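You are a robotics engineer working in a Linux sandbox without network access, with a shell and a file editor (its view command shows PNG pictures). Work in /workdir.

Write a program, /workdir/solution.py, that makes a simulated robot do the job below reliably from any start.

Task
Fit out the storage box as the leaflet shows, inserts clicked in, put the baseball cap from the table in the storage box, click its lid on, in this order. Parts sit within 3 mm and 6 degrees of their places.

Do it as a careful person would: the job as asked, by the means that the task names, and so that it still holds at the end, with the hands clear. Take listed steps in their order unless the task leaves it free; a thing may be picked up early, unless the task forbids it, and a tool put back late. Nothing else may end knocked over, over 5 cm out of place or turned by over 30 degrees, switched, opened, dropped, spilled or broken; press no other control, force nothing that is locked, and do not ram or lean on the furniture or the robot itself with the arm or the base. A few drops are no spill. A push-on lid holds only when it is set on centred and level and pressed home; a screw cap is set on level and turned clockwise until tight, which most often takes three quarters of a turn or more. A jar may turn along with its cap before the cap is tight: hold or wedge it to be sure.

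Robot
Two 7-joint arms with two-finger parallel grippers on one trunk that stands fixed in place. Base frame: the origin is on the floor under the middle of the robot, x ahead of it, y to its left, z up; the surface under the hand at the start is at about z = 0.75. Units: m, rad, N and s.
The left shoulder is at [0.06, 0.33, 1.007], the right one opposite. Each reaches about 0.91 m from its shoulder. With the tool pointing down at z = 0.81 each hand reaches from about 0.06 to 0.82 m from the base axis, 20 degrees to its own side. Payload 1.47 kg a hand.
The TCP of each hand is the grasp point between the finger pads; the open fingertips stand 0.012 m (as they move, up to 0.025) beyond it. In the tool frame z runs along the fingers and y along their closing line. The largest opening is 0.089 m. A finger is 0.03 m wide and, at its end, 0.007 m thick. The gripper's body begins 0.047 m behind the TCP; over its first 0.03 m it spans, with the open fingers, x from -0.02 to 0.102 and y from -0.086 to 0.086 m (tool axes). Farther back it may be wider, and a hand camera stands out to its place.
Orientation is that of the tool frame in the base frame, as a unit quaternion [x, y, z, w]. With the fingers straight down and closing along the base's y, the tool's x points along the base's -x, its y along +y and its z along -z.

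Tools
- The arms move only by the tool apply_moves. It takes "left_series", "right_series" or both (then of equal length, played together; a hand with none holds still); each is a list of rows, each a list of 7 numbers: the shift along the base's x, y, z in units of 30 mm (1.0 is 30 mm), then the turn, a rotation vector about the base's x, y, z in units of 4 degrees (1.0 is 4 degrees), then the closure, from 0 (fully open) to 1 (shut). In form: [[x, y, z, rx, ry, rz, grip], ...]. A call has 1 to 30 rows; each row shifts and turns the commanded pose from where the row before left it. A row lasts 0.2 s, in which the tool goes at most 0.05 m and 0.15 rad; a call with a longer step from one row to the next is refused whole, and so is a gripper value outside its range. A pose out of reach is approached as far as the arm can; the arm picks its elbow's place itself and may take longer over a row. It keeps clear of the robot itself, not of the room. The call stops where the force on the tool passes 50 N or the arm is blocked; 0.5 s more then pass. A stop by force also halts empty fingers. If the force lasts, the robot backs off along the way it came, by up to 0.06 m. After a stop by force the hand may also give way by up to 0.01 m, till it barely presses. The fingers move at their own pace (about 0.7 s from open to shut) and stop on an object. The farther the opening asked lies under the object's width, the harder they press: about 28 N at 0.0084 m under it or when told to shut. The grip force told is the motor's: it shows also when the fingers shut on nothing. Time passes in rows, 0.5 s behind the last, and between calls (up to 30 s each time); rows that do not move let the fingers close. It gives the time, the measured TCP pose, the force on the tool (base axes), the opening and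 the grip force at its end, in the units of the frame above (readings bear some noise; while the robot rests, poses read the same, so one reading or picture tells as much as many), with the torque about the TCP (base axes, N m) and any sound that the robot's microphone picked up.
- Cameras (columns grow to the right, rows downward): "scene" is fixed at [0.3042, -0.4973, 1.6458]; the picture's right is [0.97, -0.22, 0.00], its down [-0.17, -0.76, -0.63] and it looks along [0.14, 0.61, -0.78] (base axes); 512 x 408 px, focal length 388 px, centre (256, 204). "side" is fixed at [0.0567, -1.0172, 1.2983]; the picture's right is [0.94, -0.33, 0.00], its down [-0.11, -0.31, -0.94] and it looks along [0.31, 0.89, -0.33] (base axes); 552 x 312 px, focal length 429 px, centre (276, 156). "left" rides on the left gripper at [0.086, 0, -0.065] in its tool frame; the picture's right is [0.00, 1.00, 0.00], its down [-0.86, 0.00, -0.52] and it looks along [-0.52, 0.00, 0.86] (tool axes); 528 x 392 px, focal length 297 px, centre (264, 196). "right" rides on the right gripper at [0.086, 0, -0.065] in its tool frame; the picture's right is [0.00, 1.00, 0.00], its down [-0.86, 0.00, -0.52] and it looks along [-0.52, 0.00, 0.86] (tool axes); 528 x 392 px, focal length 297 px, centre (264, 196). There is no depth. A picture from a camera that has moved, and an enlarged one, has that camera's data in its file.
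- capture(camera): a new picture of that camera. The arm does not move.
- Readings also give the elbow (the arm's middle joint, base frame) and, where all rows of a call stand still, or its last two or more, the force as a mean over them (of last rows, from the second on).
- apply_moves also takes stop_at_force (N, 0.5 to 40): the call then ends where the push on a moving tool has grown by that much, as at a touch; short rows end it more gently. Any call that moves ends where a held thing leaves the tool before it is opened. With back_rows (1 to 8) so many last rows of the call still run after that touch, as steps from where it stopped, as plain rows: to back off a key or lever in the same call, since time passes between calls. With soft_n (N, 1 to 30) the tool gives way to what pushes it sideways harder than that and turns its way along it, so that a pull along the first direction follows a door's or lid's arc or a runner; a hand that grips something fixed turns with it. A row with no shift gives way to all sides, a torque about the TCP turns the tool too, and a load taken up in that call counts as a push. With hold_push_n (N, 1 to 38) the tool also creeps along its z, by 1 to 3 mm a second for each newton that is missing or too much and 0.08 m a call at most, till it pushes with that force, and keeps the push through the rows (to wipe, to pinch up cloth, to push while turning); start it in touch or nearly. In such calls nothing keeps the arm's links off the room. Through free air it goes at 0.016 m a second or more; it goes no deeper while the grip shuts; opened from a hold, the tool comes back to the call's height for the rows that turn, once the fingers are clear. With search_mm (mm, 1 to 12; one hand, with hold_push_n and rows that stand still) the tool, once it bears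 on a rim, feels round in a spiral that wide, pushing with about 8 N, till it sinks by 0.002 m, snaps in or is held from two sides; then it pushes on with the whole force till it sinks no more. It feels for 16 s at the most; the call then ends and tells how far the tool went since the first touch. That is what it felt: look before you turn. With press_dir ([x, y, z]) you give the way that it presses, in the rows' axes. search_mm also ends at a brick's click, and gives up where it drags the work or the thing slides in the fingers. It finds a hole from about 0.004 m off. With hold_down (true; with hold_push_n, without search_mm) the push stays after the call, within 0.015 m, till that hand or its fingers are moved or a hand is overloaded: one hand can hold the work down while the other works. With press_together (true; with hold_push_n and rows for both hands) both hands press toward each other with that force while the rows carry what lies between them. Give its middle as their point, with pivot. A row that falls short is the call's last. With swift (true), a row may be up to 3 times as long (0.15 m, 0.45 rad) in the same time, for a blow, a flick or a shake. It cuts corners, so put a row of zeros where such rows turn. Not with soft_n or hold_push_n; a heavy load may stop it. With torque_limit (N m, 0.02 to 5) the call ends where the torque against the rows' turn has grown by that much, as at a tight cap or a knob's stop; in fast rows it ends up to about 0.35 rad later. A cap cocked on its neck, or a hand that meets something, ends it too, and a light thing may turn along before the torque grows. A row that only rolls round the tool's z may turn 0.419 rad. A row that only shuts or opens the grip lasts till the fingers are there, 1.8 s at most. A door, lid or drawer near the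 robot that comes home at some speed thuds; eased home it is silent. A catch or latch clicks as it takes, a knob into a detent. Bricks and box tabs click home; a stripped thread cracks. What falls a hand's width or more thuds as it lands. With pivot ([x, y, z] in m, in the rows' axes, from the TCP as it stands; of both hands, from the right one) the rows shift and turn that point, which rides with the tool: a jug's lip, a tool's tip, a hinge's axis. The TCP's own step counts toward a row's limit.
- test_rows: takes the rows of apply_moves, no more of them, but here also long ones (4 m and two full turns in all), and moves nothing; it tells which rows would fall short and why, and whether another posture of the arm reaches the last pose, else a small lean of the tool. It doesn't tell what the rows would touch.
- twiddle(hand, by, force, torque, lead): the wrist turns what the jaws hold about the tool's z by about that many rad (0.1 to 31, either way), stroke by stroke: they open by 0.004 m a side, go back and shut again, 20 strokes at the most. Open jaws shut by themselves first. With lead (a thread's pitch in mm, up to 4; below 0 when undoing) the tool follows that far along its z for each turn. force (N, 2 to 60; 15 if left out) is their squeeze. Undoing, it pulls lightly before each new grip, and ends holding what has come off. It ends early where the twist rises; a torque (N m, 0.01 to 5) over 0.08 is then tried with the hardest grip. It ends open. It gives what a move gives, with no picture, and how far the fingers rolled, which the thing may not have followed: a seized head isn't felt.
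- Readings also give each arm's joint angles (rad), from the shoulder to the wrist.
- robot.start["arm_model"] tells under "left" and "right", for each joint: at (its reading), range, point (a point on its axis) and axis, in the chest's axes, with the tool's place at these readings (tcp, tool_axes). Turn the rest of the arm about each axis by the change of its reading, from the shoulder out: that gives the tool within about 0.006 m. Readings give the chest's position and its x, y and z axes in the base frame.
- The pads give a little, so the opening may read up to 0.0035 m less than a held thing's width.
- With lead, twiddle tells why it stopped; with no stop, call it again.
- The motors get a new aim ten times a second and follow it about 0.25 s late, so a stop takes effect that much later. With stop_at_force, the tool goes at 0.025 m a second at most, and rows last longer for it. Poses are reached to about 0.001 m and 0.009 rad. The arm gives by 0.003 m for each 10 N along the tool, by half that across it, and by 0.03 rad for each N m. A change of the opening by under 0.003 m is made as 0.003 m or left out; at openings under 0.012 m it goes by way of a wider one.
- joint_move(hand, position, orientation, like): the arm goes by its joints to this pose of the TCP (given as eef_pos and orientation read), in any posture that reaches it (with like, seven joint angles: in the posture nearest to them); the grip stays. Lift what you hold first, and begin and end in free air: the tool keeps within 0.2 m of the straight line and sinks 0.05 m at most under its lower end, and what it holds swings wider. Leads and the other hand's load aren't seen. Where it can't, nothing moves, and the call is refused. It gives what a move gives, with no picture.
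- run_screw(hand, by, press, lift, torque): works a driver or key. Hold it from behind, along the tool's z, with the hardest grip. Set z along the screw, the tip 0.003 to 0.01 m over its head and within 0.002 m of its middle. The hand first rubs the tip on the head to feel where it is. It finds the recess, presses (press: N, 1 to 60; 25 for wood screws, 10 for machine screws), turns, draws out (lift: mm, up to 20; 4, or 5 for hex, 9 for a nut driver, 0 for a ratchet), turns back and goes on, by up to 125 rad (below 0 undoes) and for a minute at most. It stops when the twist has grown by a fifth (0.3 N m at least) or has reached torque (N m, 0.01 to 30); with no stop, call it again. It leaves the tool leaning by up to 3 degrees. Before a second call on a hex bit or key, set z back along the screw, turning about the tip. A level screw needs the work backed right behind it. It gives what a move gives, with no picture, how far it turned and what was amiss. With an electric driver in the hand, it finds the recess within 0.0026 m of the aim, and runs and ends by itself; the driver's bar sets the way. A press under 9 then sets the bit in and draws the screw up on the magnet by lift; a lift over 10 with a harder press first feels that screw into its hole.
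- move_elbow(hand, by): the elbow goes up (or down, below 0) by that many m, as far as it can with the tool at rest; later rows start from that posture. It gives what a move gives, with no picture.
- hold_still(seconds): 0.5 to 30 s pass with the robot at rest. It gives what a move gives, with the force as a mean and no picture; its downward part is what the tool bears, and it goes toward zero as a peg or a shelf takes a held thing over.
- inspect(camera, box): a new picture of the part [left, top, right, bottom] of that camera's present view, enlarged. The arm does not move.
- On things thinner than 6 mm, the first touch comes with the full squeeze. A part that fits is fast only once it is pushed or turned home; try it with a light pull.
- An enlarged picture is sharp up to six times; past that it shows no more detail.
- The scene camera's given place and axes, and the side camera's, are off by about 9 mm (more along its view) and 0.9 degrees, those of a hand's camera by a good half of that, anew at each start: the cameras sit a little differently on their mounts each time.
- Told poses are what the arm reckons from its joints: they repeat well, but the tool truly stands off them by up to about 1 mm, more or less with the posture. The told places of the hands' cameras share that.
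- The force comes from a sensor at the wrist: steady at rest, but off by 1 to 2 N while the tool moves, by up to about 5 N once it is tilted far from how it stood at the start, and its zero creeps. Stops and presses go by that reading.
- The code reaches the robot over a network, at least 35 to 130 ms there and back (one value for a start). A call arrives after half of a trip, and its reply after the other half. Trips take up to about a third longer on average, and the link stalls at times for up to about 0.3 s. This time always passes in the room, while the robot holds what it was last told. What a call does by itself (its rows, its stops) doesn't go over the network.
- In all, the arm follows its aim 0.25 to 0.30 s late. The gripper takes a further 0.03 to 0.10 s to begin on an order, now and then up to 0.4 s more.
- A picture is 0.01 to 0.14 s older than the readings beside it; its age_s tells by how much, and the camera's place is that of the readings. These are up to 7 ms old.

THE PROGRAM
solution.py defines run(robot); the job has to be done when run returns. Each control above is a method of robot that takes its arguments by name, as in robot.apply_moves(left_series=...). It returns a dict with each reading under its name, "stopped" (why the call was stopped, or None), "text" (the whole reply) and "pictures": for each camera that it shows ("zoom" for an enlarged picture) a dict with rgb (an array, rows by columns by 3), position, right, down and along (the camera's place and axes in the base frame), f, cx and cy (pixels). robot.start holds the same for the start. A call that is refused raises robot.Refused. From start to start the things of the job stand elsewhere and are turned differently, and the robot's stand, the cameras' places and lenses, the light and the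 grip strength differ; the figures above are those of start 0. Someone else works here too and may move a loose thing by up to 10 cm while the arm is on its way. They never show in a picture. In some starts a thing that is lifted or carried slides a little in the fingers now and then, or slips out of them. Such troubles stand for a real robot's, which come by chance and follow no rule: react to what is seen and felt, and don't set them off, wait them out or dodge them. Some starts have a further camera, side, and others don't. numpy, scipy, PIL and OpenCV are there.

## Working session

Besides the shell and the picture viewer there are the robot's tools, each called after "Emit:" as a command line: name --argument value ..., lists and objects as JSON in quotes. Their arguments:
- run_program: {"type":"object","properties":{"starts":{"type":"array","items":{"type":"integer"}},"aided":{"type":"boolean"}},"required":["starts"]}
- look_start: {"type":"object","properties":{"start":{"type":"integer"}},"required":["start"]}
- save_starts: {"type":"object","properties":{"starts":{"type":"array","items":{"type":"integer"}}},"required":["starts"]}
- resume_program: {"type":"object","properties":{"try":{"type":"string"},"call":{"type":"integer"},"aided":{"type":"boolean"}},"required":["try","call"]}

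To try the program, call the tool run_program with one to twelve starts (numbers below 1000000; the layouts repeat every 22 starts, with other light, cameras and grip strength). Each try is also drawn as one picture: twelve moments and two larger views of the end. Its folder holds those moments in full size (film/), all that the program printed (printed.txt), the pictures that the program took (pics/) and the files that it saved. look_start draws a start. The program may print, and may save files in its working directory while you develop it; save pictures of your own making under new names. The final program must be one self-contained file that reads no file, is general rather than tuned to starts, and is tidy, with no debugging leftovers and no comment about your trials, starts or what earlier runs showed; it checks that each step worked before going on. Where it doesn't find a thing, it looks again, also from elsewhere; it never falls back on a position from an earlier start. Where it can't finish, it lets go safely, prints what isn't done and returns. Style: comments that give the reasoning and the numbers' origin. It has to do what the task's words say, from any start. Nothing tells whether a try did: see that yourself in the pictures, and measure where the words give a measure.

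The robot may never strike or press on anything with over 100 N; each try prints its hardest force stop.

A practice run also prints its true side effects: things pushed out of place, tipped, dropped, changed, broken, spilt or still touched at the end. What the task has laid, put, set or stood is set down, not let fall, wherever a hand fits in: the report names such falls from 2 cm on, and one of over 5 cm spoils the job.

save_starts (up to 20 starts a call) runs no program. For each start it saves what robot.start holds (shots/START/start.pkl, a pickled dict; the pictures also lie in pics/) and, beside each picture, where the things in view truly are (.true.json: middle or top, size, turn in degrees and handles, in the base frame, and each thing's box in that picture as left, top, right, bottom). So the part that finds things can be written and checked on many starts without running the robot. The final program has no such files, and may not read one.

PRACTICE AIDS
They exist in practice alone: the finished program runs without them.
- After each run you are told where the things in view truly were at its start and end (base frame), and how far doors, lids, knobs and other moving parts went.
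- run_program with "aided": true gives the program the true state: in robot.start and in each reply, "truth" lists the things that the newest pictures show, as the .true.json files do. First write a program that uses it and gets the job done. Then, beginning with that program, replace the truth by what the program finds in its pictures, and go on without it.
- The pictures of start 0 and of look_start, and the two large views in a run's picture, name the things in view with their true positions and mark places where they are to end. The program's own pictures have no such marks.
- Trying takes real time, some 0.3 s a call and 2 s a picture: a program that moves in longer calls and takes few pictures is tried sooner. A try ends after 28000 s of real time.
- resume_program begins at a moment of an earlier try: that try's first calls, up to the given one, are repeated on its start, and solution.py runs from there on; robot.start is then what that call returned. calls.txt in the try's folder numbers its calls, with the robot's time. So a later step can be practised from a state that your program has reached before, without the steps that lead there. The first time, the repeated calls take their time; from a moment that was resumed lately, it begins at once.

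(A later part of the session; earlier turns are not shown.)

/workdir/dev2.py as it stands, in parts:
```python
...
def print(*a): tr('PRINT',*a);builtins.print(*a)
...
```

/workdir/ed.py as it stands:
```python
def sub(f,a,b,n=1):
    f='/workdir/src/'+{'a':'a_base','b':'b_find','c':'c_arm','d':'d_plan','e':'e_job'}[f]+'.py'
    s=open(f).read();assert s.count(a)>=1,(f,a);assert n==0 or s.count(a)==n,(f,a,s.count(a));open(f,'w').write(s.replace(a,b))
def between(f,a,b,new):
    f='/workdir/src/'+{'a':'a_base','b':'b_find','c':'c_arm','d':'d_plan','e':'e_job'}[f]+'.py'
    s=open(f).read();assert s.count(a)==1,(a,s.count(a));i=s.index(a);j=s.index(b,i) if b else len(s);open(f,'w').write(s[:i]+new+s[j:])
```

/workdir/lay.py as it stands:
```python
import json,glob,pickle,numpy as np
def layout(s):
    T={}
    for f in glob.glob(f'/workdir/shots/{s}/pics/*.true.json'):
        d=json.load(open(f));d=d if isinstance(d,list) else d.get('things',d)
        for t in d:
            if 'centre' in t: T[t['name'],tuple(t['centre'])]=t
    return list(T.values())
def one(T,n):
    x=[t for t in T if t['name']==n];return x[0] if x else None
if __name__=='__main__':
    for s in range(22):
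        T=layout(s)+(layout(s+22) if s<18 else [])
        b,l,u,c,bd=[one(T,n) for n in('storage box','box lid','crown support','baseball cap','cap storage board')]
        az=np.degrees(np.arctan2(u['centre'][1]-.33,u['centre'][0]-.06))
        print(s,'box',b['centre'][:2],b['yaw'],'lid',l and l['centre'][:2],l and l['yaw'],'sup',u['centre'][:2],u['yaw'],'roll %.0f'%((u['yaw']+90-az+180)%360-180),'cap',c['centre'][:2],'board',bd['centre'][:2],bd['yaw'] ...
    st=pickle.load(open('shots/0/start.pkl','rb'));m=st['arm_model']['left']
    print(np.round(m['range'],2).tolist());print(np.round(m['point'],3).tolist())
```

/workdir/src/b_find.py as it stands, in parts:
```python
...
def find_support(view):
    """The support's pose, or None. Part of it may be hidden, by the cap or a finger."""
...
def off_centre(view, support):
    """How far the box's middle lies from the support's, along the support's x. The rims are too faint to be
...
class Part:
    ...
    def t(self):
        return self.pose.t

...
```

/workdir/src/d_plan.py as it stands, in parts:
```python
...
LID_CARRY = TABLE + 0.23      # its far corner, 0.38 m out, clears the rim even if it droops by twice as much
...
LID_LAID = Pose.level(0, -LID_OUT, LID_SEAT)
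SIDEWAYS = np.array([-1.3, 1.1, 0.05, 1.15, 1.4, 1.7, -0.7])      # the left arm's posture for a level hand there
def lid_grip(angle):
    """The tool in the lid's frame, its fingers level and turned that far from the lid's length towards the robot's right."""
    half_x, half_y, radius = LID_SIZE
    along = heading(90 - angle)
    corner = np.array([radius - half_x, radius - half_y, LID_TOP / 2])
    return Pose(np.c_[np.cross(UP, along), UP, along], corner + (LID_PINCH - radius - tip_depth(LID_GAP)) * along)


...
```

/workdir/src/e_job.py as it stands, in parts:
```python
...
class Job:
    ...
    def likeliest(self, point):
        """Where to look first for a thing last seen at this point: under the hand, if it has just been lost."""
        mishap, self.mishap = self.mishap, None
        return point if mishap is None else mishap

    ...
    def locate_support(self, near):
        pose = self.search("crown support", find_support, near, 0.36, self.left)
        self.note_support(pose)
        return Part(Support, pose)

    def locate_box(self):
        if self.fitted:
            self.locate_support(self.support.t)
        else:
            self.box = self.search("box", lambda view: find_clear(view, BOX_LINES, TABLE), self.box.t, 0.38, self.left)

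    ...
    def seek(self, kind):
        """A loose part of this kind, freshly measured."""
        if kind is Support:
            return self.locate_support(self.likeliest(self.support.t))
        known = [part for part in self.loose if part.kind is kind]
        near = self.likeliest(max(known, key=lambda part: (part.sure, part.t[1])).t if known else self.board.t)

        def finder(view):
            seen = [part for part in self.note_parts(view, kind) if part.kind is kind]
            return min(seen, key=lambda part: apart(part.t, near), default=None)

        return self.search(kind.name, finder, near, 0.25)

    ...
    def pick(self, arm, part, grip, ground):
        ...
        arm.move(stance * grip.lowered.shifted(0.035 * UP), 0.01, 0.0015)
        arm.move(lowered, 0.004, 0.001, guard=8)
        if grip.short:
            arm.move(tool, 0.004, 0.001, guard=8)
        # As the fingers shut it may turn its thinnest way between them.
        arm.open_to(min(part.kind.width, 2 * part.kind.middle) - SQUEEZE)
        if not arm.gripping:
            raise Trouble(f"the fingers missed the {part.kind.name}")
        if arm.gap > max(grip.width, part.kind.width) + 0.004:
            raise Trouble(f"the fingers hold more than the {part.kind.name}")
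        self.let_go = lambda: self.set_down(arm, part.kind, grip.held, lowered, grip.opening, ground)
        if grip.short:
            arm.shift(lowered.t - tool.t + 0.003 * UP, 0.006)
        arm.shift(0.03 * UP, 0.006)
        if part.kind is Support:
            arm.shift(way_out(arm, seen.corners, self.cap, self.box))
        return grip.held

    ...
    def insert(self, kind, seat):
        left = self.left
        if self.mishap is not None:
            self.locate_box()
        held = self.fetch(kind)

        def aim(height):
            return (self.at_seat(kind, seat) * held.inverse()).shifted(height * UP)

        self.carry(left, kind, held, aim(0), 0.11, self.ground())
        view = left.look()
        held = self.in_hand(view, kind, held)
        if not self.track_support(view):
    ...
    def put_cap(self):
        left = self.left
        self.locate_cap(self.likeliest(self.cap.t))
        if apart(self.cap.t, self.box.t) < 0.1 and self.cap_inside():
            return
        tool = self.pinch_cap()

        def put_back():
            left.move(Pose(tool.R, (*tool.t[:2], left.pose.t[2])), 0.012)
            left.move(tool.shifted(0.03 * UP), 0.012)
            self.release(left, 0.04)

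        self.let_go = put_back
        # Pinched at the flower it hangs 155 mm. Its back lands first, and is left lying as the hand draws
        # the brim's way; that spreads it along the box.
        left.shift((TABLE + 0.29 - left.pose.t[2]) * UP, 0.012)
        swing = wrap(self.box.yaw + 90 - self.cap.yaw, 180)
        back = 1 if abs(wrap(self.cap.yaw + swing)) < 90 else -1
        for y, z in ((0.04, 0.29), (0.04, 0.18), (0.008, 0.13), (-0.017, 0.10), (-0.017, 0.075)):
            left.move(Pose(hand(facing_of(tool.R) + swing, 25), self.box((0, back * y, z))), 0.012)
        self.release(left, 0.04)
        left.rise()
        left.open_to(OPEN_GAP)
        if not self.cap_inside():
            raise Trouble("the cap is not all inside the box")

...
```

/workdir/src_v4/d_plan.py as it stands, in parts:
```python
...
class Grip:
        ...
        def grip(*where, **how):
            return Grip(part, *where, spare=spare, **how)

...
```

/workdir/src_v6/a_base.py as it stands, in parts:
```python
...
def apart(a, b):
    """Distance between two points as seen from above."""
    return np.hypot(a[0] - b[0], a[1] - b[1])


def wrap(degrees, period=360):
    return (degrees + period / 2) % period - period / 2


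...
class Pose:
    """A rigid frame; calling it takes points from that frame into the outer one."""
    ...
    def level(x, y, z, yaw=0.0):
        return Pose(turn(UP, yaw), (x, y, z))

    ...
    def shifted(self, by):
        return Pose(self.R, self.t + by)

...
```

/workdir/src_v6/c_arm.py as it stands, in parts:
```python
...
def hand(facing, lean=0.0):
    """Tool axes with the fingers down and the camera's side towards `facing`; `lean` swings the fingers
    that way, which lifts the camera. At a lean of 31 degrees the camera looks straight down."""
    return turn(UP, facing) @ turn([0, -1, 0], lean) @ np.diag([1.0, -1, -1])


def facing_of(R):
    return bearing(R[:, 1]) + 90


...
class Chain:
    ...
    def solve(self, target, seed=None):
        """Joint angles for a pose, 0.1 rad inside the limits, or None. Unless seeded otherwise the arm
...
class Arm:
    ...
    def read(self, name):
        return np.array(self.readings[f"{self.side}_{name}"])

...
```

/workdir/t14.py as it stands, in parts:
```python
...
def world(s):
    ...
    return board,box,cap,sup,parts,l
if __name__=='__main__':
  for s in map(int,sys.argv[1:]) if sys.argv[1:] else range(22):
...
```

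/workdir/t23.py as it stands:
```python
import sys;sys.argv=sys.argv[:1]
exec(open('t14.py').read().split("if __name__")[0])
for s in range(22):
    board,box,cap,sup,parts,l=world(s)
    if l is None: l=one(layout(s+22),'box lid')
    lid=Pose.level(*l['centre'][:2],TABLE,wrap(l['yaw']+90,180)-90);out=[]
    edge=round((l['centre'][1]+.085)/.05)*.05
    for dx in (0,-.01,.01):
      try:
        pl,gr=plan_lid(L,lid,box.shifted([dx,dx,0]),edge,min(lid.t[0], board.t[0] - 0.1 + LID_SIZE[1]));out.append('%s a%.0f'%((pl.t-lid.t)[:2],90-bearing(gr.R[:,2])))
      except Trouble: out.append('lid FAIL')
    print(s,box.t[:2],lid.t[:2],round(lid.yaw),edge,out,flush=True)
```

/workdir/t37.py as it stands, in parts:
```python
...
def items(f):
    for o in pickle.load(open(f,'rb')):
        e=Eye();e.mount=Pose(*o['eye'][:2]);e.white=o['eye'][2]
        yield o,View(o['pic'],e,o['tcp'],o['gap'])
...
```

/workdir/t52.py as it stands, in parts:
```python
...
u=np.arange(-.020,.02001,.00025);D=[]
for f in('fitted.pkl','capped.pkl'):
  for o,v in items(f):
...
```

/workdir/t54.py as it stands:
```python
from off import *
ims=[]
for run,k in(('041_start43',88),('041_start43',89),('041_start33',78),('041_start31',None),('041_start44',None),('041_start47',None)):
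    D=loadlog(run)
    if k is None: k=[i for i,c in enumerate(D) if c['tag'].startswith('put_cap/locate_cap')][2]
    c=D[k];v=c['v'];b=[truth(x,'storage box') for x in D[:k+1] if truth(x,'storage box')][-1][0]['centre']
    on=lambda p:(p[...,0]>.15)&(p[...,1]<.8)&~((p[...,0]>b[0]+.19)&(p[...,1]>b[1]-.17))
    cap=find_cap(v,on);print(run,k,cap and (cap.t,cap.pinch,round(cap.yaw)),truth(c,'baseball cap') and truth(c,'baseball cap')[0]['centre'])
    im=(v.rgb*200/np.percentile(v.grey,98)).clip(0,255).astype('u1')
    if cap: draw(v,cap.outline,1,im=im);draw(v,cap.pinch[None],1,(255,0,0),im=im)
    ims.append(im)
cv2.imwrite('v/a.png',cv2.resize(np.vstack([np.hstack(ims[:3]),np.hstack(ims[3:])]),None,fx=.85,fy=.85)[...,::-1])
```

```bash
cd /workdir && cat > e2.py <<'E'
from ed import *
sub('e','''        if self.mishap is not None:
            self.locate_box()
        if abs(self.box.yaw + 89) > 7:''','''        self.locate_support(self.likeliest(self.support.t))
        if abs(self.box.yaw + 89) > 7:''')
sub('e','''        swing = wrap(self.box.yaw + 90 - self.cap.yaw, 180)
        back = 1 if abs(wrap(self.cap.yaw + swing)) < 90 else -1
''','''        across = facing_of(tool.R) - self.cap.yaw
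        back = 1 if abs(wrap(across)) < 90 else -1
''')
sub('e','''hand(facing_of(tool.R) + swing, 25)''','''hand(self.box.yaw + 90 + wrap(across, 180), 25)''')
sub('e','''        if arm.gap > max(grip.width, part.kind.width) + 0.004:
''','''        if arm.gap > max(grip.width, part.kind.width) + 0.004:
            arm.missed.append(lowered)
''')
E
python3 e2.py; sed -i 's/for dx in (0,-.01,.01):/for dx,dy,da in ((.009,-.007,0),(0,0,0),(.009,-.007,6),(-.03,0,0)):/; s/box.shifted(\[dx,dx,0\])/Pose.level(box.t[0]+dx,box.t[1]+dy,TABLE,-83 if da else box.yaw)/' t23.py; python3 t23.py | cut -c1-190
cat > t57.py <<'E'
from t37 import *
E=[]
for o,v in items('fitted.pkl'):
    p=find_support(v)
    if p is None or p.t[2]>.757 or apart(o['sup']['centre'],o['box']['centre'])>.008: continue
    p=Pose.level(*p.t,p.yaw);off=p.R.T@np.r_[np.subtract(o['box']['centre'],o['sup']['centre'])[:2],0];E.append((off_centre(v,p)-off[0])*1e3)
E=np.array(E);print(len(E),E.mean(),E.std(),np.sort(E)[[0,1,-2,-1]])
E
python3 t57.py; python3 t54.py
```

```text
0 [0.652 0.4  ] [0.598 0.713] -92 0.8 ['[0.    0.039] a20', '[0.    0.039] a20', '[0.    0.038] a25', '[0.    0.039] a20']
1 [0.663 0.208] [0.6  0.52] -90 0.6000000000000001 ['[0.   0.03] a50', '[0.    0.029] a55', '[0.    0.028] a60', '[0.    0.029] a55']
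2 [0.609 0.341] [0.565 0.657] -94 0.75 ['[0.    0.038] a30', '[0.    0.038] a30', '[-0.006  0.036] a35', '[0.    0.038] a30']
3 [0.613 0.358] [0.55 0.67] -90 0.75 ['[0.    0.033] a35', '[0.    0.033] a35', '[0.    0.033] a35', '[0.    0.033] a35']
4 [0.649 0.307] [0.588 0.619] -90 0.7000000000000001 ['[0.    0.033] a40', '[0.    0.033] a40', '[0.    0.033] a40', '[0.    0.033] a40']
5 [0.62  0.198] [0.573 0.513] -93 0.6000000000000001 ['[0.    0.028] a55', '[0.    0.028] a55', '[0.    0.027] a60', '[0.    0.028] a55']
6 [0.575 0.2  ] [0.515 0.513] -91 0.6000000000000001 ['[0.    0.032] a60', '[0.    0.032] a60', '[0.    0.031] a65', '[0.    0.031] a65']
7 [0.619 0.294] [0.556 0.606] -90 0.7000000000000001 ['[-0.007  0.045] a45', '[-0.007  0.045] a45', '[-0.007  0.045] a45', '[-0.007  0.045] a45']
8 [0.653 0.207] [0.595 0.52 ] -91 0.6000000000000001 ['[0.    0.027] a50', '[0.    0.027] a50', '[0.    0.025] a60', '[0.    0.026] a55']
9 [0.457 0.298] [0.405 0.613] -92 0.7000000000000001 ['[0.    0.033] a45', '[0.    0.034] a40', 'lid FAIL', '[0.    0.034] a40']
10 [0.559 0.252] [0.503 0.565] -91 0.65 ['[0.    0.031] a55', '[0.    0.031] a55', '[-0.009  0.03 ] a60', '[0.    0.031] a55']
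11 [0.649 0.302] [0.597 0.616] -92 0.7000000000000001 ['[0.    0.031] a40', '[0.    0.031] a40', '[0.    0.031] a40', '[0.    0.031] a40']
12 [0.563 0.208] [0.5  0.52] -90 0.6000000000000001 ['[0.    0.026] a65', '[0.    0.026] a65', '[0.    0.026] a65', '[0.    0.026] a65']
13 [0.613 0.258] [0.55 0.57] -90 0.65 ['[0.   0.03] a50', '[0.   0.03] a50', '[-0.019  0.029] a55', '[0.   0.03] a50']
14 [0.593 0.257] [0.532 0.569] -90 0.65 ['[0.    0.031] a50', '[0.    0.031] a50', '[0.   0.03] a55', '[0.   0.03] a55']
15 [0.613 0.308] [0.55 0.62] -90 0.7000000000000001 ['[0.    0.032] a40', '[0.    0.032] a40', '[-0.022  0.031] a45', '[0.    0.032] a40']
16 [0.619 0.403] [0.538 0.71 ] -87 0.8 ['[0.    0.052] a30', '[0.    0.054] a25', '[0.    0.052] a30', '[0.    0.054] a25']
17 [0.604 0.359] [0.541 0.671] -90 0.75 ['[0.    0.032] a35', '[0.    0.032] a35', '[0.    0.032] a35', '[0.    0.032] a35']
18 [0.625 0.391] [0.568 0.704] -91 0.8 ['[0.   0.05] a25', '[0.   0.05] a25', '[0.   0.05] a25', '[0.   0.05] a25']
19 [0.663 0.258] [0.6  0.57] -90 0.65 ['[0.    0.031] a45', '[0.    0.031] a45', '[0.   0.03] a50', '[0.   0.03] a50']
20 [0.55  0.397] [0.491 0.71 ] -91 0.8 ['[0.    0.044] a25', '[0.    0.044] a25', 'lid FAIL', '[0.    0.044] a25']
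21 [0.663 0.408] [0.6  0.72] -90 0.8 ['[0.    0.036] a25', '[0.    0.036] a25', '[0.    0.036] a25', '[0.    0.036] a25']
88 0.3255162707076342 0.5088154614940287 [-0.53 -0.45  1.49  1.74]
041_start43 88 (array([0.7 , 0.36, 0.77]), array([0.71, 0.39, 0.77]), -159) [0.729, 0.385, 0.794]
041_start43 89 (array([0.7 , 0.36, 0.77]), array([0.72, 0.39, 0.77]), 20) [0.729, 0.385, 0.794]
041_start33 78 (array([0.7 , 0.18, 0.77]), array([0.72, 0.14, 0.77]), -172) [0.741, 0.165, 0.821]
041_start31 75 (array([0.53, 0.23, 0.77]), array([0.57, 0.21, 0.77]), 27) [0.578, 0.225, 0.823]
041_start44 68 (array([0.71, 0.28, 0.77]), array([0.73, 0.27, 0.77]), 21) [0.741, 0.279, 0.812]
041_start47 71 (array([0.64, 0.36, 0.77]), array([0.64, 0.39, 0.77]), 16) [0.668, 0.38, 0.79]
```

```bash
cd /workdir && cat > t58.py <<'E'
import sys;sys.argv=sys.argv[:1]
exec(open('t14.py').read().split("if __name__")[0])
for s in (9,20,16,12):
    board,box,cap,sup,parts,l=world(s)
    for dx,dy in((.009,-.007),(0,0),(.009,.007)):
      b=box.shifted([dx,dy,0]);o=[]
      for a in range(15,76,10):
        put=b*LID_LAID*lid_grip(a);top=Pose(put.R,(*put.t[:2],LID_CARRY));q0=L.chain.solve(put,SIDEWAYS);q=L.chain.solve(top,q0 if q0 is not None else SIDEWAYS)
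        o.append('a%d %.3f %s %s'%(a,apart(put((0,0,-.25)),L.chain.shoulder),q0 is not None and round(q0[3],2),q is not None and round(q[3],2)))
      print(s,round(box.yaw),dx,dy,' | '.join(o))
E
python3 t58.py; grep -h "robot's body" runs/0[23]*/trace.txt | cut -c1-120 | head -3; for s in 44 47; do grep -h "robot's body" runs/041_start$s/trace.txt | head -1 | sed -E 's/ +/ /g' | cut -c1-250; done
```

```text
9 -90 0.009 -0.007 a15 0.111 False False | a25 0.147 3.02 False | a35 0.183 2.93 False | a45 0.220 2.82 2.94 | a55 0.256 2.72 2.81 | a65 0.291 2.61 2.69 | a75 0.324 2.5 2.57
9 -90 0 0 a15 0.122 False False | a25 0.156 3.0 False | a35 0.191 2.9 3.04 | a45 0.227 2.8 2.91 | a55 0.262 2.7 2.79 | a65 0.295 2.59 2.67 | a75 0.326 2.49 2.55
9 -90 0.009 0.007 a15 0.123 False False | a25 0.160 2.99 False | a35 0.197 2.89 3.03 | a45 0.234 2.78 2.89 | a55 0.270 2.67 2.76 | a65 0.304 2.57 2.64 | a75 0.336 2.46 2.52
20 -89 0.009 -0.007 a15 0.189 2.91 False | a25 0.237 2.78 2.93 | a35 0.284 2.64 2.76 | a45 0.329 2.5 2.6 | a55 0.371 2.36 2.44 | a65 0.411 2.21 2.29 | a75 0.448 2.07 2.14
20 -89 0 0 a15 0.194 2.89 False | a25 0.242 2.76 2.91 | a35 0.288 2.63 2.74 | a45 0.333 2.49 2.58 | a55 0.374 2.35 2.43 | a65 0.414 2.2 2.28 | a75 0.450 2.06 2.12
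20 -89 0.009 0.007 a15 0.202 2.87 3.05 | a25 0.251 2.74 2.88 | a35 0.297 2.6 2.71 | a45 0.342 2.46 2.55 | a55 0.384 2.31 2.4 | a65 0.424 2.17 2.24 | a75 0.460 2.02 2.09
16 -85 0.009 -0.007 a15 0.185 2.91 False | a25 0.232 2.79 2.94 | a35 0.281 2.65 2.78 | a45 0.329 2.51 2.62 | a55 0.376 2.36 2.45 | a65 0.420 2.2 2.28 | a75 0.462 2.03 2.11
16 -85 0 0 a15 0.187 2.91 False | a25 0.234 2.78 2.94 | a35 0.283 2.64 2.77 | a45 0.331 2.5 2.61 | a55 0.377 2.35 2.44 | a65 0.421 2.19 2.28 | a75 0.463 2.03 2.11
16 -85 0.009 0.007 a15 0.197 2.88 3.06 | a25 0.244 2.75 2.9 | a35 0.293 2.61 2.74 | a45 0.341 2.47 2.57 | a55 0.388 2.31 2.41 | a65 0.432 2.15 2.24 | a75 0.474 1.99 2.06
12 -88 0.009 -0.007 a15 0.045 False False | a25 0.068 False False | a35 0.113 False False | a45 0.161 2.98 False | a55 0.209 2.85 3.02 | a65 0.257 2.72 2.85 | a75 0.303 2.59 2.69
12 -88 0 0 a15 0.035 False False | a25 0.065 False False | a35 0.112 False False | a45 0.160 2.98 False | a55 0.208 2.86 3.02 | a65 0.255 2.73 2.85 | a75 0.301 2.59 2.69
12 -88 0.009 0.007 a15 0.044 False False | a25 0.076 False False | a35 0.123 False False | a45 0.171 2.95 False | a55 0.220 2.83 2.98 | a65 0.267 2.69 2.82 | a75 0.312 2.56 2.66
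 747 1134.5 . l apply 10 [0.3547 0.4372 0.8644] F [-0.3 0. 0.2] g 0.0547 0.1 ["left hand out of reach, approached as far as the arm can: row 2 (row 2: the arm would meet the robot's body; short by 0.017 m and 0.0 rad)"]
 930 1332.8 . l apply 25 [0.386 0.4206 0.9786] F [ 0.2 0.3 -0.8] g 0.0122 25.7 ["left hand out of reach, approached as far as the arm can: row 23 (row 23: the arm would meet the robot's body; short by 0.015 m and 0.017 rad)"]
```

```bash
cd /workdir && ls && wc -l src/*.py && cat build.py
```

```text
ba.npy
ba.py
build.py
capped.pkl
clear.pkl
col.py
crop.py
dev.py
dev2.py
e1.py
e2.py
ed.py
exp
fing.npy
fing.py
fitted.pkl
hands.pkl
kin.py
lay.py
lib0.py
lint.py
mont.py
off.py
peg.py
pics
pr.py
rests.pkl
runs
shots
solution.py
src
src_v1
src_v2
src_v3
src_v4
src_v5
src_v6
start0
t1.py
t10.py
t11.py
t12.py
t13.py
t14.py
t15.py
t16.py
t17.py
t18.py
t19.py
t2.py
t20.py
t21.py
t22.py
t23.py
t24.py
t25.py
t26.py
t27.py
t28.py
t29.py
t3.py
t30.py
t31.out
t31.py
t32.py
t33.py
t34.py
t35.py
t36.py
t37.py
t38.py
t39.py
t4.py
t40.py
t41.py
t42.py
t43.py
t44.py
t45.py
t46.py
t47.py
t48.py
t49.py
t5.py
t50.py
t51.py
t52.py
t53.py
t54.py
t55.py
t56.py
t57.py
t58.py
t6.py
t7.py
t8.py
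t9.py
tv.sh
v
vis0.py
   417 src/a_base.py
   393 src/b_find.py
   287 src/c_arm.py
   380 src/d_plan.py
   700 src/e_job.py
  2177 total
# build.py            -> final; build.py dev [run step] [patch.py] -> with trace wrapper (resuming at that step of that run)
import sys,glob,pickle
s=''.join(open(f).read() for f in sorted(glob.glob('/workdir/src/*.py')))
a=sys.argv[1:]
if a:
    for p in [x for x in a if x.endswith('.py')]: s+='\n'+open(p).read();a.remove(p)
    s+=open('/workdir/dev2.py').read()
if len(a)>1:
    st=pickle.load(open(glob.glob(f'/workdir/runs/{a[1]}*/log.pkl')[0],'rb'))['states'][int(a[2])]
    s+='\nRESUME=%r\n'%(st,);print('resume at call',st[1])
open('/workdir/solution.py','w').write(s)
compile(s,'solution.py','exec')
```

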